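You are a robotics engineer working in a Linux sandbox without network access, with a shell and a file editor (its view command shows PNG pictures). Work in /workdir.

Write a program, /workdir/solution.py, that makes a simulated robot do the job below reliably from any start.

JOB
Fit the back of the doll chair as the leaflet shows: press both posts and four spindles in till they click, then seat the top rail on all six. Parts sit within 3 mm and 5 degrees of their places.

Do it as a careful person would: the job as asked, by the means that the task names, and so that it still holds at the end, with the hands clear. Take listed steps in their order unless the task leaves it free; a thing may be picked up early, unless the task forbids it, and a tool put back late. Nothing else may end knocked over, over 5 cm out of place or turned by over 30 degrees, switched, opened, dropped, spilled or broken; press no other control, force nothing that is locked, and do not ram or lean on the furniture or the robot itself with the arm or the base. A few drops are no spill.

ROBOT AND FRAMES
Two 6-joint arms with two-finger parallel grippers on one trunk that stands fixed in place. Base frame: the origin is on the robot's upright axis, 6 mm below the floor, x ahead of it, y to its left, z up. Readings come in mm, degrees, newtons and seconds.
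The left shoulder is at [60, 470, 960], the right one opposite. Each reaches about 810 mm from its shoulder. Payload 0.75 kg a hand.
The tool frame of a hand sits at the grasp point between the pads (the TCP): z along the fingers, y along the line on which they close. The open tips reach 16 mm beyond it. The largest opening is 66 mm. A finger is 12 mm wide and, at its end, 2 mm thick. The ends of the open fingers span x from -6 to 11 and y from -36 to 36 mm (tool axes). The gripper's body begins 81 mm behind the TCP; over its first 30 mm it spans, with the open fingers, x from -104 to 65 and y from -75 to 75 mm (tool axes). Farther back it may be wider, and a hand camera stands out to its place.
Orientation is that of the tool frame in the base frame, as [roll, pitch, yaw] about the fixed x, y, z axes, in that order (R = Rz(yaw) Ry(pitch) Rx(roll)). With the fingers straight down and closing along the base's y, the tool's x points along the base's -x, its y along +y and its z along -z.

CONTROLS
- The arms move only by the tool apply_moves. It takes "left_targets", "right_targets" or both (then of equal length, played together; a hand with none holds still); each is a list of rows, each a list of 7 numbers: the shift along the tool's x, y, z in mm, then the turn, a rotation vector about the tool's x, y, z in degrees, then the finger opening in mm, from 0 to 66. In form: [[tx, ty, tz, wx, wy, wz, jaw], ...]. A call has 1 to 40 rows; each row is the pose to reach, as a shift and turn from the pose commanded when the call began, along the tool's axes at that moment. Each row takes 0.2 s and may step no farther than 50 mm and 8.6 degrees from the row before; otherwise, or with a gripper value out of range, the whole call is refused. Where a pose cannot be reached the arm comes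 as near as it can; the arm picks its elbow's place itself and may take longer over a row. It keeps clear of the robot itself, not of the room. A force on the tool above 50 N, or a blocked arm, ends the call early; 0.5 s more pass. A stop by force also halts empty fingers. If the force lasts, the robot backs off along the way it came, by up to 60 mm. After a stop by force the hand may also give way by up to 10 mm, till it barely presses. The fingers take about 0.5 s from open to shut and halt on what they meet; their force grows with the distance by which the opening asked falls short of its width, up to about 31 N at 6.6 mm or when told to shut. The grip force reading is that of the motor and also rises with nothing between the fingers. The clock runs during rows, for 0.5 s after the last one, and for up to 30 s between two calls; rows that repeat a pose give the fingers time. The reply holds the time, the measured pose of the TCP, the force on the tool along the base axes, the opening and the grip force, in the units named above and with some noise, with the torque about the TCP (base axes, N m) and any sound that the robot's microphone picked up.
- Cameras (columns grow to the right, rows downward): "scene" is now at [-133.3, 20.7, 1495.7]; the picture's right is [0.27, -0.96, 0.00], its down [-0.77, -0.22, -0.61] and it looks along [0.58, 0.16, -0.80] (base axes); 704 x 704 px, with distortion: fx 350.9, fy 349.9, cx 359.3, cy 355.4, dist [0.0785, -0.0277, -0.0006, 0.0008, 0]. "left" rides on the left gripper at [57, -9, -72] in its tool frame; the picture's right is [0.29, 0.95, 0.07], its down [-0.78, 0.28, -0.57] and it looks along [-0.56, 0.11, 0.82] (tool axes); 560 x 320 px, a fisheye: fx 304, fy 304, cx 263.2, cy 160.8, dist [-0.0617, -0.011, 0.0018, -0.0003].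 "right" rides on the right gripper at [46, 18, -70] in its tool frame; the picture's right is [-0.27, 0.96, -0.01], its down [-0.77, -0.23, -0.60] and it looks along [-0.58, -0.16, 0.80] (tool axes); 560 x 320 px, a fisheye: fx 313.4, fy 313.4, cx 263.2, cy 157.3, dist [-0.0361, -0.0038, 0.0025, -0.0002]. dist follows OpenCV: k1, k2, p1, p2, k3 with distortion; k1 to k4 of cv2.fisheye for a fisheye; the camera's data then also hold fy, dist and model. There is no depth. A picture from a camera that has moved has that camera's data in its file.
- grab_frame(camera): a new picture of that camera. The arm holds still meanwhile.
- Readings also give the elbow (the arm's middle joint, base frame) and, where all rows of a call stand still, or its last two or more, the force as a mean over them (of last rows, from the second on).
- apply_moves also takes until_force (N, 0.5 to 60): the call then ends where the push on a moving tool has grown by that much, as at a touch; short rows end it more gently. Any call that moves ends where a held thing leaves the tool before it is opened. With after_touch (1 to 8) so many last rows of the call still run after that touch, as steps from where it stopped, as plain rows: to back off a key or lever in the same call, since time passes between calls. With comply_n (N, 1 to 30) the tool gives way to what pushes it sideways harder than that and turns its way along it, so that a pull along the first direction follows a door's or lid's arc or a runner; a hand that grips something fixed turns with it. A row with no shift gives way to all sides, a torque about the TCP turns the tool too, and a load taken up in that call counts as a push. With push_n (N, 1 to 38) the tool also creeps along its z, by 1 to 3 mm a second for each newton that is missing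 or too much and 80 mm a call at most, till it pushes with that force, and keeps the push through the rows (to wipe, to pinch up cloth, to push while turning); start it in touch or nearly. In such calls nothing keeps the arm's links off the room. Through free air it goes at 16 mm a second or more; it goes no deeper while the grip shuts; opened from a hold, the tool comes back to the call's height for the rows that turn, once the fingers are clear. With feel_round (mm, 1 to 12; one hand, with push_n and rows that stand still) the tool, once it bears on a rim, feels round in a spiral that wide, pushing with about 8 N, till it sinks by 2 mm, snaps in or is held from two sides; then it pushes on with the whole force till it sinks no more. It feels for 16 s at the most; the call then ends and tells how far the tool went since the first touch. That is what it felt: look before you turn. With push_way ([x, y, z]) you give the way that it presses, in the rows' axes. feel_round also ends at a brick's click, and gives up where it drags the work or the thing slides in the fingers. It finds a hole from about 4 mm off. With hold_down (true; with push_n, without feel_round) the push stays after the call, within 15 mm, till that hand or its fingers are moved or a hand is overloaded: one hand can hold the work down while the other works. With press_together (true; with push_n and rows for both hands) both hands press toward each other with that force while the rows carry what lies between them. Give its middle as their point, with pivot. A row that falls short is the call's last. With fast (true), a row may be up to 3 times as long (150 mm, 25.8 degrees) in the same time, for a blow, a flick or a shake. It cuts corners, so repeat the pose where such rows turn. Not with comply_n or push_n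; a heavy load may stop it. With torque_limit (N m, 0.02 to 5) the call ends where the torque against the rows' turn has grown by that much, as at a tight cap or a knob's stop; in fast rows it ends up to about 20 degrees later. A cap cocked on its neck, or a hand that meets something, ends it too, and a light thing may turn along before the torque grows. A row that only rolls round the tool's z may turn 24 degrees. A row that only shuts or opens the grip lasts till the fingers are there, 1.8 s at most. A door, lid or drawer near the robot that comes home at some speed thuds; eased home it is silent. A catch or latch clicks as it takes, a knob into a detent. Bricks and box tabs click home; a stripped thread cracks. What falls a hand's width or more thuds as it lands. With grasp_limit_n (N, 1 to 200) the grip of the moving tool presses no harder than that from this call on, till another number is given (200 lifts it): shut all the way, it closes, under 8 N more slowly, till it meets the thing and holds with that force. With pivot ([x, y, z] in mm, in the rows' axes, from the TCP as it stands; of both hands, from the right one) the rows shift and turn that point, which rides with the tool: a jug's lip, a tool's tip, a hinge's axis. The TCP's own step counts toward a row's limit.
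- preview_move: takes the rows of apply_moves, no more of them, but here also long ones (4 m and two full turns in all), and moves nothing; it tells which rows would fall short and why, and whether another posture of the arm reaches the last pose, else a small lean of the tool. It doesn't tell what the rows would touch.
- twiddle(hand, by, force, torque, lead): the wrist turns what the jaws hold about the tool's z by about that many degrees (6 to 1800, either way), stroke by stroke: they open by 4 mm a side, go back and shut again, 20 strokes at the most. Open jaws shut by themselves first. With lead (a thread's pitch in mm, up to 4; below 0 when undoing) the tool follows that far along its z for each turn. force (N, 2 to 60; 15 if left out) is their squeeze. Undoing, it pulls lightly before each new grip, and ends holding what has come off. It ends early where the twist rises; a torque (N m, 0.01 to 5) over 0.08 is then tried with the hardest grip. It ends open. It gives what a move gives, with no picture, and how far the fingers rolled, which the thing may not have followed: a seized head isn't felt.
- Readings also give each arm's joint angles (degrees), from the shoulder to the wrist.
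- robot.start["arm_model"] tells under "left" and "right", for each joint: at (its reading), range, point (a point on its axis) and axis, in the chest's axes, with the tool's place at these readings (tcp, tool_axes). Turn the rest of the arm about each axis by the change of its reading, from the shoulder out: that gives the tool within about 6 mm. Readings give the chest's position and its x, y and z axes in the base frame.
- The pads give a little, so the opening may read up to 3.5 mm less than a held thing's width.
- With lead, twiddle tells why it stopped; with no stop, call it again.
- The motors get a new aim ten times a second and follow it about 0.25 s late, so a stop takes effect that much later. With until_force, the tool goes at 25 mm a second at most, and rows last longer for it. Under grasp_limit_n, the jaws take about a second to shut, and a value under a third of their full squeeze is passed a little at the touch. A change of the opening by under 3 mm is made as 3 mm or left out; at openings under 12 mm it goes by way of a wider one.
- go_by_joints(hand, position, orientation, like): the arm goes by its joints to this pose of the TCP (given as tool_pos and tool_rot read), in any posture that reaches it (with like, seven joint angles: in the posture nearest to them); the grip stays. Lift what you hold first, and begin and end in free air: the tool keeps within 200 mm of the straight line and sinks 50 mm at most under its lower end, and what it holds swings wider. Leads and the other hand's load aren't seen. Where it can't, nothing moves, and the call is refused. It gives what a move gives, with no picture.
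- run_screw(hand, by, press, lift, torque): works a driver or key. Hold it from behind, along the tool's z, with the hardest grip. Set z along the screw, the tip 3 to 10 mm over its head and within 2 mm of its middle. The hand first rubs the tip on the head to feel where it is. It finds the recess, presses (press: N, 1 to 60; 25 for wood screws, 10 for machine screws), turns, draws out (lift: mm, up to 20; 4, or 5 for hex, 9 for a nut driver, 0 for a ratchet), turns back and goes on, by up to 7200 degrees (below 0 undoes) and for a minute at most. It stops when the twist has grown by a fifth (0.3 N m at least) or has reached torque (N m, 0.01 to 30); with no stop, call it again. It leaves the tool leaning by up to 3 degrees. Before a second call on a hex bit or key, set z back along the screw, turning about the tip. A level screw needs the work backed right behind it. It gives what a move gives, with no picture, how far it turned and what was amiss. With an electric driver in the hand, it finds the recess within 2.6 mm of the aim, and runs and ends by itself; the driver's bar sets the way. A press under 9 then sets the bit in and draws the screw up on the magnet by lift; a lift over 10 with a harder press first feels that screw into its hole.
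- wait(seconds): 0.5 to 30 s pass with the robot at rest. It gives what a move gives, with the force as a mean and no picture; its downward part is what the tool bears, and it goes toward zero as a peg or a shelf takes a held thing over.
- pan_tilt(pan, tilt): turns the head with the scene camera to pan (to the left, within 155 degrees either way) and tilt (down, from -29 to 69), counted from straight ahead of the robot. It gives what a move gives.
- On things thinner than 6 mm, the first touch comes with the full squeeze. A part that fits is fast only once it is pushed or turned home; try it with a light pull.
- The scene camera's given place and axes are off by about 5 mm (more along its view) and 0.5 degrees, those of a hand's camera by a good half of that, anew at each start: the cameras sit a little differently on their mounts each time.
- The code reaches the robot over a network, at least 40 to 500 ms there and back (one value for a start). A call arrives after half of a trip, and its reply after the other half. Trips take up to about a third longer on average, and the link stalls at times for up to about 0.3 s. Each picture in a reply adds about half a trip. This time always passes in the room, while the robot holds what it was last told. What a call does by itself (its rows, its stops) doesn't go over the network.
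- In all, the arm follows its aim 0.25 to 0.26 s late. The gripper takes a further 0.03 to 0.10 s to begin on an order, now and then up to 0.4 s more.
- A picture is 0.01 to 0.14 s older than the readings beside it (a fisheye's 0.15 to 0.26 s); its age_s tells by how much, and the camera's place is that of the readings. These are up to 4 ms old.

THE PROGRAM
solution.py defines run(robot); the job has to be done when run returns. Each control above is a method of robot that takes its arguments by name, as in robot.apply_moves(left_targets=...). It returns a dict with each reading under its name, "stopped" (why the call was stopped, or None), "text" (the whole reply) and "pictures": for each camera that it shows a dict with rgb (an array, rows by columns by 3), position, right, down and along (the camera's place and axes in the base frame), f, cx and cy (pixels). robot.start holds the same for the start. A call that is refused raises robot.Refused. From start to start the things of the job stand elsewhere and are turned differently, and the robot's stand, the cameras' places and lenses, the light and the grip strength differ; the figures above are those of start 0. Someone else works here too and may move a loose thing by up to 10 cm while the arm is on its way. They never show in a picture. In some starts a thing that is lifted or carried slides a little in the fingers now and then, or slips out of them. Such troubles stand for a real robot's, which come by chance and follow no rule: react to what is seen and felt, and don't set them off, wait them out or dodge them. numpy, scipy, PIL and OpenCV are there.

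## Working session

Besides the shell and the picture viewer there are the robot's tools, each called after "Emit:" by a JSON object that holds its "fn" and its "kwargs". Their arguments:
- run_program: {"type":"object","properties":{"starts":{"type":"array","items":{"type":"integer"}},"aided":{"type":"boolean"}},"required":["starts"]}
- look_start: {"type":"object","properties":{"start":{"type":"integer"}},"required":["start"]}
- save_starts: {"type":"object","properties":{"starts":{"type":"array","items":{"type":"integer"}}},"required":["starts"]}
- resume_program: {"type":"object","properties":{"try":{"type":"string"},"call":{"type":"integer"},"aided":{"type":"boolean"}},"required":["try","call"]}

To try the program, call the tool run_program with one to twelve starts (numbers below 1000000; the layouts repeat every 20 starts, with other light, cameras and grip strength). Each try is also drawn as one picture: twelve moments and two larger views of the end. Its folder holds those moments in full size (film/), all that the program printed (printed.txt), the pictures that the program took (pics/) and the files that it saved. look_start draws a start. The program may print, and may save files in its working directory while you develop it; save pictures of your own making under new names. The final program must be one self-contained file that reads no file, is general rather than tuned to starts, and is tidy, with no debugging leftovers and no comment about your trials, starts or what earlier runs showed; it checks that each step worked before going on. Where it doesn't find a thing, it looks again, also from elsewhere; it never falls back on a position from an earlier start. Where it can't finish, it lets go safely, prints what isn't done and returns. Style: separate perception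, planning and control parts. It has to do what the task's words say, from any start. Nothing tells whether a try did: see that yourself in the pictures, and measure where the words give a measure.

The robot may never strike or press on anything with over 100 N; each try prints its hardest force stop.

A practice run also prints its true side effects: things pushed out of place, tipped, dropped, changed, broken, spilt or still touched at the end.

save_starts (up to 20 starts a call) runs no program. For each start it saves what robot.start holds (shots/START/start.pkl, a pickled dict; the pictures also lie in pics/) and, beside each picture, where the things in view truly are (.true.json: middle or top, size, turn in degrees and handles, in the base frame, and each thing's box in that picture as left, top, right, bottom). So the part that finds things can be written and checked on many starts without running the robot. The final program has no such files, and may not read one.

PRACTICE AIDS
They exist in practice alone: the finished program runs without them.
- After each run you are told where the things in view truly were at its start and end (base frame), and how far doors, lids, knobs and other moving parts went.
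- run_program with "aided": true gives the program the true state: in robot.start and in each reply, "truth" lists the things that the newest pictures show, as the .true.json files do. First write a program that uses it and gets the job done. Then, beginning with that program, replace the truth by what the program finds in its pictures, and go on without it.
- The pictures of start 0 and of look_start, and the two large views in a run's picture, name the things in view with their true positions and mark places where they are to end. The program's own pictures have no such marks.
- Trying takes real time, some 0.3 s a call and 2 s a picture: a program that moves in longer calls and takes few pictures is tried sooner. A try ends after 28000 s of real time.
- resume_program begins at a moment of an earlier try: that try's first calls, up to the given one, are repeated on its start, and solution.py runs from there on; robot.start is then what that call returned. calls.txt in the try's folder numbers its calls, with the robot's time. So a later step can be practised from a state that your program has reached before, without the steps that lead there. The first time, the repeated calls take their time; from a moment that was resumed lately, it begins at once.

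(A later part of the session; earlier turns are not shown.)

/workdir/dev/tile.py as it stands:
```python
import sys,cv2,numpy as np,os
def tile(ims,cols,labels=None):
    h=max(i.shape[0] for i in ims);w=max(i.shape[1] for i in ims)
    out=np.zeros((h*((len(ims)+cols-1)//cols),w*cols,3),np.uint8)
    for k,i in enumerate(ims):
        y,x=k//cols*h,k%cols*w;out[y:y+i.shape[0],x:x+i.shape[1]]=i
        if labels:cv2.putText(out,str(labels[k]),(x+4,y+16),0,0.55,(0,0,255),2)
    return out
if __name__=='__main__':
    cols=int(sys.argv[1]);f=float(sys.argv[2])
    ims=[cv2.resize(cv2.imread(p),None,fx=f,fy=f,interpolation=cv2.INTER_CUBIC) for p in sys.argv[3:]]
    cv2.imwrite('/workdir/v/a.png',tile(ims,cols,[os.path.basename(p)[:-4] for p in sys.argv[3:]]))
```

View /workdir/v/a.png

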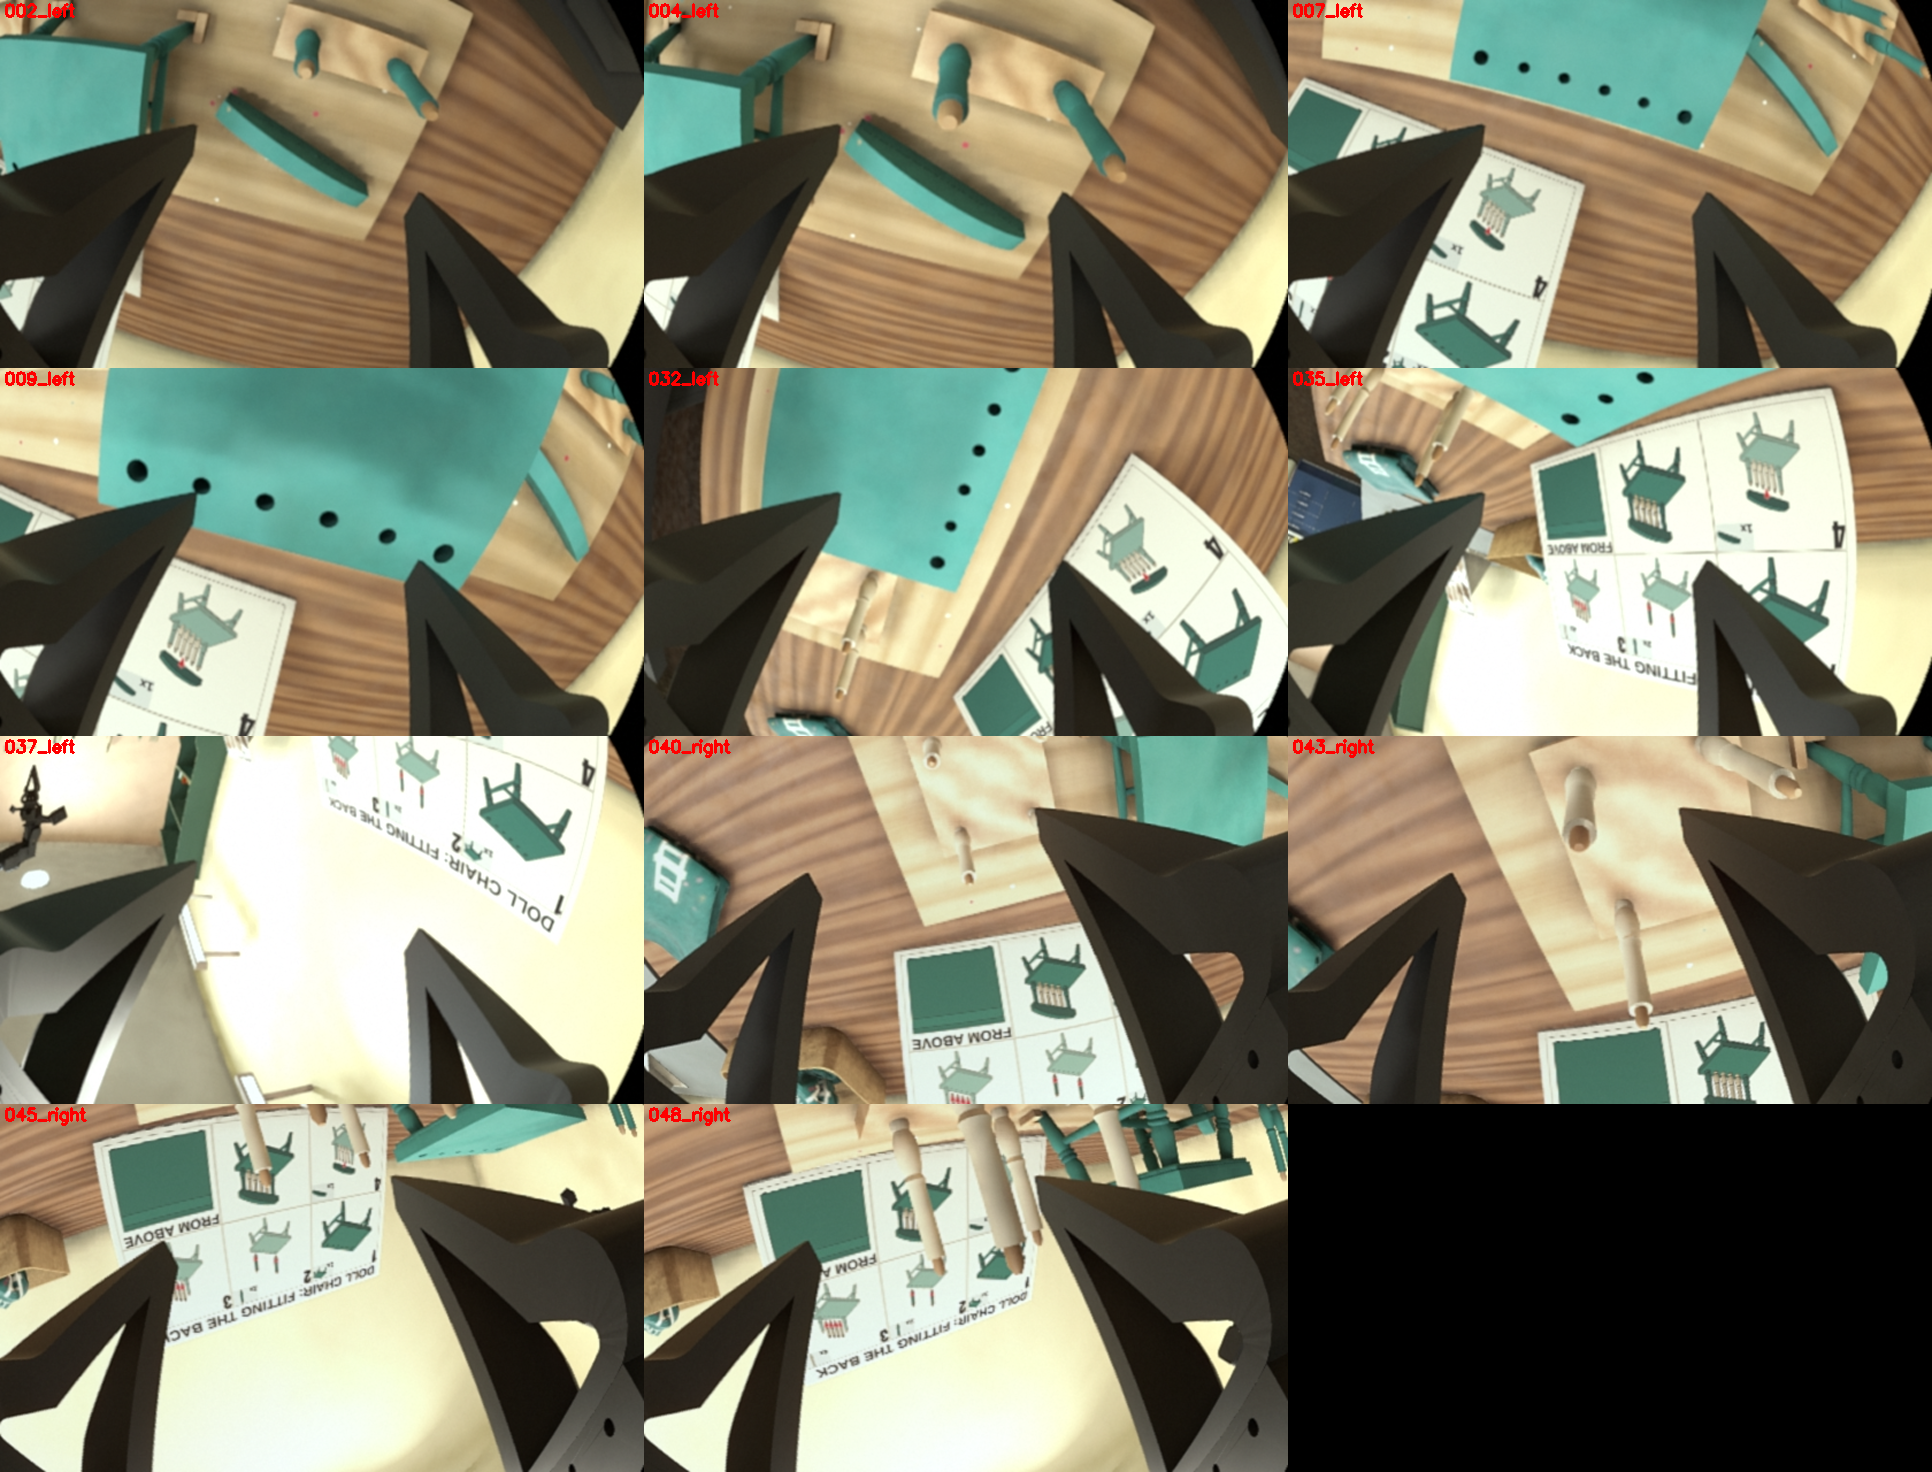

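```bash
cd /workdir && cat > dev/kin.py <<'EOF'
import numpy as np
from scipy.spatial.transform import Rotation as Ro
def rx(a):
    c,s=np.cos(np.radians(a)),np.sin(np.radians(a));return np.array([[1,0,0],[0,c,-s],[0,s,c]])
def ry(a):
    c,s=np.cos(np.radians(a)),np.sin(np.radians(a));return np.array([[c,0,s],[0,1,0],[-s,0,c]])
def rz(a):
    c,s=np.cos(np.radians(a)),np.sin(np.radians(a));return np.array([[c,-s,0],[s,c,0],[0,0,1]])
class Kin:
    LO=np.array([-175,-104,14,-175,-105,-175.]);HI=np.array([175,70,178,175,126,175.])
    def __init__(s,h):
        s.m=-1 if h=='left' else 1
        s.S=np.array([60.,-470*s.m,960]);s.U=np.array([59.55,0,300.]);s.F=300.;s.T=199.75
    def chain(s,q):
        R1=rz(s.m*q[0]);R2=R1@ry(q[1]);E=s.S+R2@s.U;R3=R2@ry(q[2]);W=E+R3[:,2]*s.F
        R4=R3@rz(s.m*q[3]);R5=R4@ry(q[4]);R=R5@rz(s.m*q[5]);p=W+R[:,2]*s.T
        ax=[np.array([0,0,s.m]),R1[:,1],R1[:,1],s.m*R3[:,2],R4[:,1],s.m*R[:,2]]
        return p,R,np.array([s.S,s.S,E,W,W,W]),np.array(ax)
    def fk(s,q): return s.chain(q)[:2]
    def jac(s,q):
        p,R,P,A=s.chain(q);return np.vstack([np.cross(A,p-P).T,A.T])
    def ik(s,p,R,near):
        W=np.asarray(p)-R[:,2]*s.T-s.S;a=np.degrees(np.arctan2(W[1],W[0]));r=np.hypot(W[0],W[1]);D=np.linalg.norm(W)
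        U=np.linalg.norm(s.U);k=np.degrees(np.arctan2(s.U[0],s.U[2]))
        c=(D*D-U*U-s.F**2)/(2*U*s.F)
        if abs(c)>1:return None
        b=np.arccos(c);q2=np.degrees(np.arctan2(r,W[2])-np.arctan2(s.F*np.sin(b),U+s.F*np.cos(b)))-k;q3=np.degrees(b)+k
        M=(rz(a)@ry(q2+q3)).T@R
        best=None
        for sg in(1,-1):
            q5=np.degrees(np.arctan2(sg*np.hypot(M[0,2],M[1,2]),M[2,2]));q4=np.degrees(np.arctan2(sg*M[1,2],sg*M[0,2]));q6=np.degrees(np.arctan2(sg*M[2,1],-sg*M[2,0]))
            q=np.array([s.m*a,q2,q3,s.m*q4,q5,s.m*q6])
            if (q<s.LO).any() or (q>s.HI).any():continue
            if best is None or np.abs(q-near).sum()<np.abs(best-near).sum():best=q
        return best
EOF
cat > dev/a1.py <<'EOF'
import pickle,sys;sys.path.insert(0,'/workdir/dev')
from kin import *
np.set_printoptions(precision=2,suppress=True,linewidth=200)
LOG=pickle.load(open('runs/002_start0/log.pkl','rb'))
for e in LOG:
    if e[0]!='move':continue
    _,h,p,R,d=e;K=Kin(h);q=np.delete(d[h+'_joint angles'],2)
    pf,Rf=K.fk(q);Rm=Ro.from_euler('xyz',d[h+'_tool_rot'],degrees=True).as_matrix()
    qc=K.ik(p,R,q);J=K.jac(q);tau=J.T@np.r_[np.array(d[h+'_contact_force'])/1000,d[h+'_moment']]
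    print(h[0],pf-d[h+'_tool_pos'],Ro.from_matrix(Rf@Rm.T).as_rotvec(degrees=True),'dq',q-qc,'tau',tau,d['chest position'])
EOF
python3 dev/a1.py
```

```text
l [-0.17  0.43  0.19] [0.03 0.01 0.02] dq [ 0.01  0.51 -0.62  0.1   0.91 -0.19] tau [ 0.33 -0.75 -3.35  0.09 -1.52 -0.03] [0.0, 0.2, 960.0]
l [-0.03 -0.09 -0.04] [-0.02  0.1  -0.02] dq [-0.09 -0.97 -0.45  0.2   0.93 -0.19] tau [-0.19 -1.45 -1.65 -0.21 -0.04 -0.02] [0.0, 0.2, 960.0]
l [ 0.33  0.23 -0.03] [-0.05  0.   -0.05] dq [-0.13 -0.21 -0.41  0.2   0.72 -0.13] tau [-0.19  2.81  5.19  0.02  4.66 -0.04] [0.0, 0.2, 960.0]
l [ 0.08  0.21 -0.38] [-0.03  0.11  0.01] dq [ 0.28  0.78 -0.31  0.2   0.73  0.28] tau [ 0.45 -1.79 -4.24  0.26 -3.36  0.05] [0.0, 0.2, 960.0]
l [-0.18  0.2  -0.53] [-0.03  0.11  0.01] dq [ 0.27  0.97 -0.46  0.2   0.69  0.27] tau [ 0.25 -1.2  -2.69  0.18 -2.01  0.03] [0.0, 0.2, 960.0]
l [-0.2  -0.19  0.14] [-0.09  0.03 -0.09] dq [ 0.35  1.16 -0.7   0.2   0.64  0.25] tau [ 0.26 -2.04 -4.56  0.23 -3.51  0.03] [0.0, 0.2, 960.0]
l [-0.03  0.36 -0.12] [-0.    0.11  0.01] dq [ 0.24  1.34 -0.24  0.2   0.4   0.24] tau [ 0.65 -2.45 -5.35  0.3  -4.07  0.05] [0.0, 0.2, 960.0]
l [ 0.01 -0.16  0.07] [-0.06  0.03 -0.09] dq [ 0.22  1.52 -0.57  0.2   0.45  0.12] tau [ 0.25 -0.97 -3.78  0.17 -3.3   0.04] [0.0, 0.2, 960.0]
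l [-0.29 -0.05 -0.44] [-0.01  0.12 -0.09] dq [ 0.14  1.34 -0.14  0.2   0.3   0.04] tau [0.69 1.91 1.45 0.32 0.37 0.02] [0.0, 0.2, 960.0]
l [-0.37 -0.08 -0.1 ] [ 0.01  0.16 -0.09] dq [ 0.05  1.16  0.    0.2   0.24 -0.05] tau [0.01 3.22 4.35 0.08 2.57 0.03] [0.0, 0.2, 960.0]
l [ 0.04 -0.02  0.07] [-0.09  0.03 -0.09] dq [-0.03  0.97 -0.06  0.2   0.19 -0.13] tau [-0.27  3.17  4.5  -0.02  2.77  0.02] [0.0, 0.2, 960.0]
l [-0.15 -0.18 -0.09] [-0.02  0.1  -0.1 ] dq [-0.12  0.78 -0.41  0.2   0.33 -0.22] tau [-0.17  3.07  5.34 -0.04  3.79 -0.02] [0.0, 0.2, 960.0]
l [-0.35  0.11 -0.32] [-0.    0.14 -0.1 ] dq [-0.06  0.52 -0.22  0.2   0.3  -0.16] tau [-0.57  2.91  5.41 -0.15  3.95 -0.03] [0.0, 0.2, 960.0]
l [-0.52  0.26  0.38] [-0.01  0.04 -0.1 ] dq [ 0.    0.14 -0.32  0.2   0.47 -0.1 ] tau [-0.1   3.09  6.01  0.04  4.54  0.02] [0.0, 0.2, 960.0]
l [-0.21 -0.01  0.16] [-0.08  0.1  -0.1 ] dq [ 0.06  0.27 -0.91  0.2   0.74 -0.04] tau [-0.03  3.17  6.26  0.05  4.86 -0.02] [0.0, 0.2, 960.0]
l [-0.17  0.02 -0.18] [-0.08  0.1  -0.1 ] dq [ 0.12  0.09 -0.5   0.2   0.51  0.02] tau [ 0.6   3.03  6.27  0.27  4.92 -0.  ] [0.0, 0.2, 960.0]
l [-0.27  0.03  0.34] [-0.08  0.1  -0.1 ] dq [ 0.06  0.37 -1.11  0.2   0.84 -0.04] tau [0.56 1.4  3.48 0.28 2.94 0.02] [0.0, 0.2, 960.0]
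l [-0.09  0.02  0.34] [-0.04  0.04 -0.1 ] dq [ 0.    0.64 -1.62  0.2   0.97 -0.1 ] tau [ 0.25 -3.24 -3.07  0.14 -1.31  0.  ] [0.0, 0.2, 960.0]
l [0.08 0.12 0.25] [-0.11  0.02 -0.1 ] dq [-0.06  0.92 -1.72  0.2   1.1  -0.16] tau [-0.46 -3.09 -3.9  -0.12 -2.28 -0.05] [0.0, 0.2, 960.0]
l [-0.29  0.16 -0.79] [ 0.03  0.14 -0.1 ] dq [-0.12  1.28 -1.41  0.2   1.03 -0.22] tau [-0.26 -2.53 -4.12 -0.04 -2.82 -0.03] [0.0, 0.2, 960.0]
l [ 0.14  0.31 -0.31] [ 0.01  0.01 -0.05] dq [-0.33  1.09 -0.01  0.2   0.12  0.17] tau [-0.26  3.56  4.05 -0.11  2.59 -0.  ] [0.0, 0.2, 960.0]
l [-0.23 -0.23 -0.13] [ 0.1   0.08 -0.06] dq [-0.01  1.87 -0.97 -1.    1.3   0.78] tau [-0.77  0.63 -3.9   0.   -2.14 -0.11] [0.0, 0.2, 960.0]
l [ 0.36  0.48 -0.31] [0.13 0.04 0.03] dq [ 0.09 -0.55 -0.73 -0.88 -0.85  0.81] tau [-0.35 -2.78 -2.93  0.41  0.86 -0.06] [0.0, 0.2, 960.0]
r [-0.03 -0.06  0.14] [-0.01  0.03  0.04] dq [ 0.21  0.5  -0.17 -0.9   0.17 -0.19] tau [ 0.2   2.14  4.38  0.17  3.82 -0.08] [0.0, 0.2, 960.0]
r [ 0.21 -0.19 -0.16] [0.03 0.1  0.02] dq [ 0.11  1.51 -0.41 -0.9   0.5   0.11] tau [ 0.   -1.1  -3.29  0.02 -2.21 -0.04] [0.0, 0.2, 960.0]
r [-0.54  0.02 -0.44] [-0.2   0.04  0.05] dq [ 0.13  1.83 -0.33  2.8   0.71 -3.24] tau [ 0.52  2.23 -1.28  0.09 -0.15  0.12] [0.0, 0.2, 960.0]
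r [0.37 0.07 0.29] [ 0.01 -0.08 -0.02] dq [-0.37 -0.26 -0.66  0.26  0.85 -1.14] tau [ 0.13 -2.47 -1.98 -0.03 -0.83 -0.03] [0.0, 0.2, 960.0]
r [ 0.04  0.38 -0.02] [-0.    0.   -0.02] dq [ -0.17   1.55   0.75  10.93   0.16 -11.11] tau [-1.72  2.31  1.57  0.06  0.87  0.05] [0.0, 0.2, 960.0]
```

```bash
cd /workdir && cat > dev/base1.py <<'EOF'
import pickle, time
np.set_printoptions(precision=2,suppress=True,linewidth=200)
LOG=[]
DOWN=np.diag([-1.,1,-1])
def ori(yaw,dip=90,roll=0): return rz(yaw)@ry(dip-90)@DOWN@rz(roll)
class Arm:
    def __init__(s,robot,h):
        s.r=robot;s.h=h;s.K=Kin(h);s.read(robot.start);s.cp=s.p.copy();s.cR=s.R.copy();s.jaw=s.gap;s.qc=s.q.copy()
    def read(s,d):
        h=s.h;s.d=d;s.q=np.delete(d[h+'_joint angles'],2)
        s.p=np.array(d[h+'_tool_pos'],float);s.R=Ro.from_euler('xyz',d[h+'_tool_rot'],degrees=True).as_matrix();s.gap=d[h+'_finger_gap']
    def done(s,d,q,tag=''):
        s.read(d);s.qc=np.array(q,float);s.cp,s.cR=s.K.fk(q)
        LOG.append(('move',s.h,s.qc.copy(),d))
        extra=[l for l in d['text'].split('\n') if not l.startswith(('t:','left_','right_','chest','head','left joints','right joints'))]
        print(tag,s.h[0],'t',d['t'],'err',s.p-s.cp,'F',d[s.h+'_contact_force'],'gap',s.gap,d[s.h+'_grip_force'],'dq',s.q-s.qc,d['stopped'] or '',extra or '')
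        return d
    def jump(s,p,R):
        q=s.K.ik(p,R,s.q)
        d=s.r.go_by_joints(hand=s.h,position=[float(x) for x in p],orientation=Ro.from_matrix(R).as_euler('xyz',degrees=True).tolist(),like=np.insert(q,2,0).tolist())
        return s.done(d,q,'jump')
    def play(s,qs,jaw=None,**kw):
        if jaw is not None:s.jaw=jaw
        for i in range(0,len(qs),40):
            rows=[]
            for q in qs[i:i+40]:
                p,R=s.K.fk(q);rows.append([*(s.cR.T@(p-s.cp)).tolist(),*Ro.from_matrix(s.cR.T@R).as_rotvec(degrees=True).tolist(),float(s.jaw)])
            d=s.done(s.r.apply_moves(**{s.h+'_targets':rows},**kw),q)
        return d
    def goq(s,q,jaw=None,step=4,hold=0,**kw):
        n=max(1,int(np.ceil(np.max(np.abs(q-s.qc)*[1.3,1.3,1.1,.5,.9,.5])/step)))
        while True:
            qs=[s.qc+(q-s.qc)*k/n for k in range(n+1)];P=[s.K.fk(x) for x in qs]
            if all(np.linalg.norm(a[0]-b[0])<45 and Ro.from_matrix(a[1].T@b[1]).magnitude()<np.radians(7) for a,b in zip(P,P[1:])):break
            n+=1
        return s.play(qs[1:]+[q]*hold,jaw,**kw)
    def go(s,p=None,R=None,jaw=None,**kw):
        q=s.K.ik(s.cp if p is None else np.array(p,float),s.cR if R is None else R,s.qc)
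        if q is None: print('unreachable',p);return None
        return s.goq(q,jaw,**kw)
def grab(robot,c):
    d=robot.grab_frame(camera=c);LOG.append(('pic',c,d));return d['pictures'][c]
def save(): pickle.dump(LOG,open('log.pkl','wb'))
def run(robot):
    try: main(robot)
    finally: save()
EOF
cat > dev/e2.py <<'EOF'
def main(robot):
    L=Arm(robot,'left');R=Arm(robot,'right')
    L.jump([300,330,1130],ori(-30,70));R.jump([330,-400,1100],ori(20,70))
    grab(robot,'scene')
    for A,p,o in((L,[480,170,1000],ori(-20,35)),(R,[440,-60,1000],ori(30,25))):
        A.go(p,o,hold=2);q0=A.qc.copy()
        A.done(robot.wait(seconds=3),A.qc,'wait')
        for k in [*range(1,8),*range(6,-8,-1),*range(-6,1)]:
            A.goq(q0+0.2*k*np.array([1,1,-1,1,1,1]),hold=2)
        A.done(robot.wait(seconds=3),A.qc,'wait')
        if A is L:A.go([300,330,1130],ori(-30,70))
    R.go([330,-400,1100],ori(20,70))
    H=np.array([517,152,873.])
    for A,poses in((L,[(-35,45,[-20,15,50]),(-35,60,[-40,30,80]),(0,60,[-40,0,80]),(15,45,[-30,0,40]),(15,75,[-60,0,130]),(-60,50,[-30,50,60]),(-35,30,[-30,30,60]),(-35,35,[-150,170,70]),(10,35,[-230,130,40])]),
                   (R,[(50,40,[-70,-90,60]),(55,25,[-40,-60,55]),(30,45,[-120,-130,70]),(70,45,[-70,-150,70]),(50,60,[-120,-190,110]),(45,30,[-150,-310,30])])):
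        for yaw,dip,off in poses:
            if A.go(H+off+[0,0,40],ori(yaw,dip)) and A.go(H+off,hold=2):
                grab(robot,A.h);A.go(H+off+[0,0,40])
        if A is L:A.go([300,330,1130],ori(-30,70))
    R.go([380,-110,1100],ori(70,35))
    for o in (ori(-20,35),ori(-20,0,90),ori(-20,35,45),ori(-20,35,-45)):
        L.go([440,60,1100],o,jaw=12,hold=2);grab(robot,'right');grab(robot,'left');grab(robot,'scene')
EOF
cat dev/kin.py dev/base1.py dev/e2.py > solution.py
```

```text
(no output)
```

Emit:
{"fn": "run_program", "kwargs": {"starts": [0], "aided": true}}

```text
start 0: the program ran to its end; ended at 257 s after 145 calls; force stops 0; side effects: none; picture: runs/003_start0/film.png
truly, at the start (base frame, mm): top rail middle [431.0, 339.0, 785.0], turned 84.0 degrees; back post middle [310.0, 364.0, 829.0], turned 92.0 degrees; back post middle [330.0, 290.0, 829.0], turned -105.0 degrees; spindle middle [417.0, -43.0, 829.0], turned 3.0 degrees; spindle middle [436.0, -117.0, 829.0], turned 164.0 degrees; spindle middle [509.0, -18.0, 829.0], turned 107.0 degrees; spindle middle [528.0, -92.0, 829.0], turned 23.0 degrees; doll chair middle [459.0, 136.0, 819.0], turned -75.0 degrees; folded teal t-shirt middle [597.0, -523.0, 775.0]; folded teal t-shirt middle [605.0, -522.0, 756.0]; chair work board middle [440.0, 132.0, 764.0], turned -75.0 degrees
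truly, at the end (base frame, mm): top rail middle [431.0, 339.0, 785.0], turned 84.0 degrees; back post middle [310.0, 364.0, 829.0], turned 92.0 degrees; back post middle [330.0, 290.0, 829.0], turned -105.0 degrees; spindle middle [417.0, -43.0, 829.0], turned 3.0 degrees; spindle middle [436.0, -117.0, 829.0], turned 164.0 degrees; spindle middle [509.0, -18.0, 829.0], turned 107.0 degrees; spindle middle [528.0, -92.0, 829.0], turned 23.0 degrees; doll chair middle [459.0, 136.0, 819.0], turned -75.0 degrees; chair work board middle [440.0, 132.0, 764.0], turned -75.0 degrees; chair leaflet middle [776.0, 36.0, 877.0], turned -82.0 degrees
3 -4.7 -9.1] F [-7.4, -11.8, -0.1] gap 66.0 0.1 dq [-0.17  0.13  0.79  0.15  0.78 -0.28]  
 r t 194.5 err [ 0.8 -1.1 -5.6] F [1.5, 1.5, 4.4] gap 66.0 0.0 dq [-0.07  0.54 -0.35  0.16  0.81 -0.11]  
 r t 196.3 err [ -1.3  -3.6 -38.5] F [0.6, 0.8, -7.1] gap 66.0 0.0 dq [-0.07  2.73  0.89 -0.35  0.08  0.42]  
 r t 198.2 err [ -3.7  -2.2 -12.1] F [-10.0, -8.3, 3.5] gap 66.0 0.0 dq [ 0.12  0.27  0.96 -0.89  0.41  0.7 ]  
 r t 201.4 err [-1.5  1.4 -5.1] F [0.7, -0.6, 1.7] gap 66.0 0.1 dq [  0.12   0.57  -0.42 -18.48   0.27  18.68]  
 r t 204.8 err [ -3.1  -1.8 -42.4] F [-0.3, 1.2, -6.5] gap 66.0 0.0 dq [ 0.02  3.07  0.56  1.11  0.31 -1.1 ]  
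 r t 207.7 err [  0.9   3.1 -27.2] F [7.8, 13.9, -2.8] gap 66.0 0.1 dq [-0.2   3.08 -0.89  1.38  0.   -1.12]  
 r t 209.3 err [-0.4 -0.  -2.7] F [1.1, 1.7, 4.8] gap 66.0 0.1 dq [-0.    0.43 -0.61  1.31  0.77 -1.23]  
 r t 211.0 err [ -2.2  -2.6 -31.5] F [0.5, 1.1, -6.1] gap 66.0 0.0 dq [0.1  2.58 0.61 0.28 0.3  0.18]  
 r t 214.5 err [ -4.2  -0.4 -15.8] F [-3.8, -3.8, -0.9] gap 66.0 0.1 dq [ 0.35  1.11  0.3  -0.97  0.68  1.19]  
 r t 216.2 err [-1.5  1.6 -4.6] F [-0.9, 0.4, 4.9] gap 66.0 0.0 dq [ 0.25  0.64 -0.48 -1.06  0.45  1.21]  
 r t 218.0 err [ -2.4   1.3 -33.8] F [-0.4, 1.1, -6.9] gap 66.0 0.1 dq [ 0.35  3.11 -0.   -0.57  0.18  0.59]  
 r t 220.1 err [  2.5   1.3 -24.2] F [5.8, 6.9, -1.6] gap 66.0 0.1 dq [-0.3   2.83 -0.51  0.74  0.65 -0.57]  
 r t 221.8 err [ -0.1  -0.6 -12.5] F [4.8, 6.1, 2.7] gap 66.0 0.1 dq [-0.1   1.42 -0.37  0.4   0.92 -0.22]  
 r t 223.6 err [  0.2   0.5 -28.5] F [0.5, 1.0, -6.1] gap 66.0 0.1 dq [-0.1   2.83  0.19  0.34  0.45  0.03]  
 r t 227.9 err [ -3.1   1.2 -10.8] F [6.2, 8.5, -3.9] gap 66.0 0.0 dq [ 0.63  1.09 -0.44  2.66  1.76 -2.24]  
 r t 229.7 err [-3.1  0.8  0.7] F [1.3, 1.6, 6.3] gap 66.0 0.1 dq [ 0.63 -0.56  0.01  1.67  1.16 -1.1 ]  
 r t 231.7 err [ -3.7  -2.8 -17.4] F [-1.5, 0.8, -8.9] gap 66.0 0.0 dq [ 0.13  1.69  0.56  0.36  0.36 -0.24]  
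 r t 235.4 err [  2.    4.2 -21.7] F [1.7, 2.0, -5.9] gap 66.0 0.0 dq [ 0.41  2.4   0.05 -0.88  0.04  1.06]  
 l t 239.2 err [ -3.3   4.1 -10.9] F [-7.9, 12.3, -3.8] gap 12.0 0.0 dq [ 0.08 -0.24  1.73  0.05  0.18  0.27]  
 l t 244.9 err [ 2.6 -0.3 -1.9] F [2.2, -1.9, 5.6] gap 12.0 0.1 dq [-0.33  0.29 -0.32  0.21 -0.4  -0.08]  
 l t 249.7 err [ -1.   -1.8 -16.1] F [-5.3, 6.7, -6.7] gap 12.0 0.0 dq [ 0.18  1.26  0.43  0.45  0.28 -0.43]  
 l t 255.2 err [ -0.4  -1.7 -15.8] F [1.0, -2.8, 1.2] gap 12.0 0.1 dq [ 0.08  1.26  0.43  0.45  0.18 -0.23]
```

```bash
cd /workdir; cut -c1-220 runs/003_start0/printed.txt | head -68
```

```text
jump l t 1.6 err [ 2.4 -2.8 -6. ] F [7.0, -5.7, 8.4] gap 66.0 0.0 dq [ 0.16  1.5  -0.28  0.12  0.48  0.06]  
jump r t 3.4 err [ 3.1 -1.9 -5.8] F [8.2, 1.2, 5.5] gap 66.0 0.1 dq [-0.37  1.45 -0.25 -0.24  0.54 -0.42]  
 l t 8.0 err [-2.1  2.5 -1.3] F [0.3, -2.1, 5.6] gap 66.0 0.1 dq [-0.01 -0.37  0.81 -0.47 -0.1   0.63]  
wait l t 11.9 err [-2.1  2.5 -1.3] F [1.4, -1.7, 5.3] gap 66.0 0.1 dq [-0.01 -0.37  0.81 -0.47 -0.1   0.63]  
 l t 13.3 err [-3.17  2.9  -4.81] F [-4.4, 6.8, 1.1] gap 66.0 0.0 dq [-0.01 -0.27  1.01 -0.27  0.    0.33]  
 l t 14.8 err [-2.93  3.91 -6.92] F [-5.2, 6.4, 0.1] gap 66.0 0.0 dq [-0.21 -0.07  1.01  0.73 -0.2  -0.77]  
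 l t 16.3 err [-2.37  4.11 -7.43] F [-6.8, 8.5, 1.3] gap 66.0 0.0 dq [-0.31 -0.07  1.11  0.13 -0.3  -0.17]  
 l t 17.7 err [-3.11  3.92 -7.23] F [-8.4, 10.0, -1.5] gap 66.0 0.0 dq [-0.21 -0.07  1.21 -0.07 -0.3   0.13]  
 l t 19.3 err [-3.33  3.43 -7.12] F [-6.9, 9.3, 0.5] gap 66.0 0.0 dq [-0.11 -0.07  1.21 -0.27 -0.3  -0.07]  
 l t 20.7 err [-2.64  3.84 -7.71] F [-7.1, 11.0, -0.6] gap 66.0 0.0 dq [-0.11  0.03  1.11  0.03 -0.2  -0.17]  
 l t 22.2 err [-2.54  3.54 -7.79] F [-7.5, 9.6, -0.4] gap 66.0 0.0 dq [-0.21  0.03  1.01 -0.17 -0.3  -0.07]  
 l t 23.6 err [-3.14  1.84 -8.51] F [-8.0, 9.0, -1.9] gap 66.0 0.0 dq [-0.01  0.23  0.81  0.43 -0.1  -0.17]  
 l t 25.2 err [-3.23  0.33 -8.92] F [-3.7, 5.0, 0.0] gap 66.0 0.1 dq [ 0.19  0.43  0.61  0.33  0.1  -0.07]  
 l t 26.7 err [-1.61  0.42 -8.83] F [-2.1, -0.5, 2.0] gap 66.0 0.1 dq [ 0.19  0.63  0.41 -0.27  0.2   0.43]  
 l t 28.1 err [-0.57  0.11 -9.43] F [-3.5, 0.7, -0.1] gap 66.0 0.0 dq [0.09 0.83 0.21 0.03 0.2  0.13]  
 l t 29.6 err [ 0.07 -1.09 -9.62] F [3.4, -5.4, 1.0] gap 66.0 0.1 dq [0.09 1.03 0.01 0.03 0.1  0.03]  
 l t 31.1 err [ -0.47  -1.3  -11.41] F [5.9, -6.3, 1.1] gap 66.0 0.1 dq [ 0.29  1.23  0.01 -0.17  0.3   0.53]  
 l t 32.7 err [  0.5  -0.9 -12.4] F [4.5, -7.2, -0.8] gap 66.0 0.1 dq [ 0.09  1.43 -0.09  0.03  0.1   0.03]  
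 l t 34.1 err [  0.88  -0.6  -14.88] F [6.9, -8.3, -1.8] gap 66.0 0.1 dq [-0.01  1.63 -0.09  0.53  0.1  -0.17]  
 l t 35.6 err [  0.57  -0.41 -16.55] F [6.9, -8.8, -2.4] gap 66.0 0.1 dq [ 0.09  1.83 -0.09  0.23  0.3  -0.37]  
 l t 37.1 err [  0.77  -1.51 -17.42] F [5.9, -8.7, -2.6] gap 66.0 0.1 dq [ 0.19  2.03 -0.29  0.63  0.4  -0.47]  
 l t 38.5 err [  0.19  -2.11 -19.19] F [8.7, -10.3, -3.1] gap 66.0 0.1 dq [ 0.29  2.23 -0.29  1.03  0.6  -0.57]  
 l t 40.0 err [ -0.09  -2.3  -18.74] F [8.5, -6.7, -2.8] gap 66.0 0.0 dq [ 0.19  2.13 -0.19  0.63  0.2  -0.07]  
 l t 41.5 err [  0.35  -1.6  -18.7 ] F [8.1, -10.4, -3.0] gap 66.0 0.1 dq [ 0.09  2.13 -0.19  1.13  0.1  -0.97]  
 l t 42.9 err [  0.09  -3.1  -19.34] F [8.6, -8.7, -3.5] gap 66.0 0.0 dq [ 0.29  2.33 -0.39  1.33  0.3  -0.87]  
 l t 44.4 err [  0.35  -1.6  -18.7 ] F [6.9, -4.3, -3.4] gap 66.0 0.0 dq [ 0.09  2.13 -0.19  1.13  0.1  -1.07]  
 l t 45.9 err [  0.51  -0.1  -18.24] F [7.2, -7.3, -2.8] gap 66.0 0.0 dq [-0.11  1.93  0.01  1.13 -0.1  -1.27]  
 l t 47.4 err [ -0.51   0.59 -18.19] F [2.5, 0.2, -3.0] gap 66.0 0.2 dq [-0.01  1.73  0.21  0.83  0.1  -0.57]  
 l t 48.9 err [ -0.43   1.19 -17.02] F [2.8, 0.1, -2.6] gap 66.0 0.0 dq [-0.11  1.53  0.41  0.13  0.   -0.17]  
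 l t 50.3 err [ -1.03   2.29 -16.95] F [-4.1, 3.8, -3.8] gap 66.0 0.0 dq [-0.21  1.33  0.61  0.43 -0.1  -0.57]  
 l t 51.9 err [ -1.12   2.7  -14.98] F [-3.1, 5.7, -5.2] gap 66.0 0.0 dq [-0.21  1.13  0.61  0.73  0.   -0.77]  
 l t 53.3 err [ -1.2   2.9 -13.3] F [-4.2, 6.3, -1.9] gap 66.0 0.1 dq [-0.21  0.93  0.61  0.53  0.   -0.67]  
wait l t 57.1 err [ -1.2   2.9 -13.3] F [-4.3, 6.6, -2.6] gap 66.0 0.1 dq [-0.21  0.93  0.61  0.53  0.   -0.67]  
 l t 60.8 err [  4.7  -2.7 -11.7] F [0.1, -1.9, -7.2] gap 66.0 0.1 dq [-0.04  1.8   0.62  0.02 -0.52 -0.24]  
 r t 66.7 err [-1.2 -2.8 -8.2] F [-4.4, -9.9, 1.4] gap 66.0 0.0 dq [-0.16  0.26  0.72  0.42  0.29 -0.14]  
wait r t 70.5 err [-1.2 -2.7 -8.3] F [-5.8, -10.4, 1.1] gap 66.0 0.0 dq [-0.16  0.26  0.72  0.42  0.29 -0.14]  
 r t 72.0 err [-0.95 -1.7  -8.9 ] F [-5.3, -10.1, 1.6] gap 66.0 0.1 dq [ 0.04  0.56  0.42  0.42 -0.31 -0.34]  
 r t 73.5 err [-0.09 -2.3  -8.81] F [-6.2, -9.1, 0.0] gap 66.0 0.2 dq [-0.06  0.56  0.52  0.32 -0.01 -0.44]  
 r t 75.0 err [ 0.29 -2.8  -7.61] F [-5.9, -10.3, 0.0] gap 66.0 0.1 dq [-0.16  0.36  0.42  0.52  0.09 -0.64]  
 r t 76.5 err [ 0.59 -3.39 -7.32] F [-6.7, -9.4, 0.9] gap 66.0 0.1 dq [-0.26  0.36  0.52  0.32  0.19 -0.74]  
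 r t 78.0 err [ 0.4  -3.08 -8.53] F [-5.6, -9.1, 0.1] gap 66.0 0.0 dq [-0.16  0.46  0.52  0.32 -0.01 -0.74]  
 r t 79.5 err [-0.08 -2.96 -8.53] F [-5.0, -6.3, 0.6] gap 66.0 0.1 dq [-0.26  0.36  0.62  0.52  0.19 -0.74]  
 r t 81.0 err [ 0.27 -3.73 -7.35] F [-5.2, -6.6, 2.1] gap 66.0 0.1 dq [-0.26  0.26  0.62  0.62  0.09 -0.64]  
 r t 82.5 err [-0.98  0.04 -6.43] F [1.2, 2.7, 3.7] gap 66.0 0.0 dq [-0.06  0.46  0.42 -0.88  0.39  0.96]  
 r t 84.0 err [-0.6  -0.18 -7.83] F [0.9, 0.5, 3.1] gap 66.0 0.0 dq [-0.06  0.66  0.22  0.12  0.19  0.06]  
 r t 85.5 err [-1.41  1.21 -9.62] F [2.5, 4.6, 1.0] gap 66.0 0.1 dq [0.04 0.86 0.12 0.02 0.39 0.26]  
 r t 86.9 err [ -1.71   1.5  -11.81] F [3.9, 5.3, -0.6] gap 66.0 0.0 dq [ 0.14  1.06  0.12  0.52  0.29 -0.24]  
 r t 88.4 err [ -1.79   2.3  -12.31] F [4.0, 6.1, 0.5] gap 66.0 0.1 dq [ 0.34  1.26  0.02  0.42 -0.01 -0.04]  
 r t 89.9 err [ -1.35   2.5  -13.9 ] F [4.0, 7.8, 0.1] gap 66.0 0.0 dq [ 0.24  1.46  0.02 -0.18  0.19  0.16]  
 r t 91.4 err [ -1.1   3.2 -15.1] F [3.5, 5.7, -1.4] gap 66.0 0.1 dq [ 0.24  1.66 -0.08  0.02  0.19  0.16]  
 r t 92.9 err [ -1.63   3.71 -16.8 ] F [6.1, 7.2, -2.4] gap 66.0 0.1 dq [ 0.34  1.86 -0.18  0.42  0.19 -0.04]  
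 r t 94.4 err [ -1.25   3.52 -19.4 ] F [7.3, 8.7, -4.4] gap 66.0 0.1 dq [ 0.24  2.06 -0.28  1.42  0.39 -1.04]  
 r t 95.9 err [ -0.95   2.84 -21.1 ] F [6.9, 10.6, -4.7] gap 66.0 0.1 dq [ 0.24  2.16 -0.28  1.62  0.29 -1.34]  
 r t 97.3 err [ -1.24   1.86 -22.31] F [5.2, 6.7, -5.2] gap 66.0 0.1 dq [ 0.24  2.16  0.12  0.32  0.09 -0.04]  
 r t 99.0 err [ -1.21   1.38 -21.71] F [7.2, 10.7, -3.3] gap 66.0 0.1 dq [0.14 2.06 0.22 0.42 0.29 0.06]  
 r t 100.5 err [ -1.26   1.51 -23.32] F [6.0, 5.7, -4.9] gap 66.0 0.1 dq [ 0.24  2.26  0.02  1.52  0.09 -1.24]  
 r t 101.9 err [ -1.4    2.84 -20.92] F [6.9, 10.9, -3.8] gap 66.0 0.1 dq [ 0.24  2.06 -0.08  0.92  0.29 -0.84]  
 r t 103.4 err [  0.24   0.81 -19.22] F [6.4, 8.4, -2.1] gap 66.0 0.1 dq [ 0.04  1.86  0.12 -0.08  0.09 -0.04]  
 r t 104.9 err [  0.59  -1.72 -19.31] F [2.1, 2.1, -3.2] gap 66.0 0.0 dq [-0.06  1.76  0.32  0.52 -0.11 -0.34]  
 r t 106.4 err [ -0.14  -2.64 -19.11] F [1.7, 0.9, -3.2] gap 66.0 0.0 dq [-0.06  1.56  0.52  0.72 -0.21 -0.74]  
 r t 107.9 err [ -0.15  -3.46 -18.3 ] F [-1.8, -1.5, -1.7] gap 66.0 0.1 dq [-0.16  1.36  0.72  0.12 -0.01  0.06]  
 r t 109.4 err [ -1.05  -3.58 -17.1 ] F [-0.6, -0.6, -0.6] gap 66.0 0.0 dq [-0.06  1.16  0.92 -0.28 -0.11  0.46]  
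 r t 110.8 err [ -0.63  -3.69 -15.3 ] F [-3.6, -4.8, -1.7] gap 66.0 0.2 dq [-0.16  0.96  0.72  0.82  0.09 -0.64]  
 r t 112.3 err [ -1.5  -2.1 -11.8] F [-3.4, -8.0, -0.2] gap 66.0 0.0 dq [ 0.04  0.76  0.52  0.92 -0.11 -0.94]  
wait r t 116.2 err [ -1.5  -2.1 -11.8] F [-2.8, -8.3, -0.6] gap 66.0 0.0 dq [ 0.04  0.76  0.52  0.92 -0.11 -0.94]  
 r t 121.6 err [ 3.1  0.7 -5.5] F [7.8, 2.2, 3.7] gap 66.0 0.1 dq [-0.37  1.05  0.15  0.56 -0.36 -1.02]  
 l t 125.5 err [-4.6  3.8 -7.5] F [-10.3, 7.0, -0.5] gap 66.0 0.0 dq [-0.04  0.01  0.78 -0.52  0.81  0.53]  
 l t 127.1 err [-1.4  0.1 -1.2] F [2.0, -1.1, 5.5] gap 66.0 0.0 dq [ 0.06  0.01 -0.04  0.49  0.52 -0.66]  
```

```bash
cd /workdir && P=runs/003_start0/pics; ls $P/*.png | xargs -n1 basename | tr '\n' ' '; python3 dev/tile.py 3 1.1 $(ls $P/*left.png $P/*right.png | sort | grep -v 000_ | head -15); cp v/a.png v/b.png;  python3 dev/tile.py 3 1.1 $(ls $P/*left.png $P/*right.png | sort | grep -v 000_ | tail -8)
```

```text
000_left.png 000_right.png 000_scene.png 003_scene.png 089_left.png 094_left.png 098_left.png 103_left.png 108_left.png 113_left.png 118_left.png 122_left.png 127_left.png 133_right.png 138_right.png 143_right.png 147_right.png 152_right.png 156_right.png 161_right.png 162_left.png 163_scene.png 165_right.png 166_left.png 167_scene.png 169_right.png 170_left.png 171_scene.png 173_right.png 174_left.png 175_scene.png 
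```

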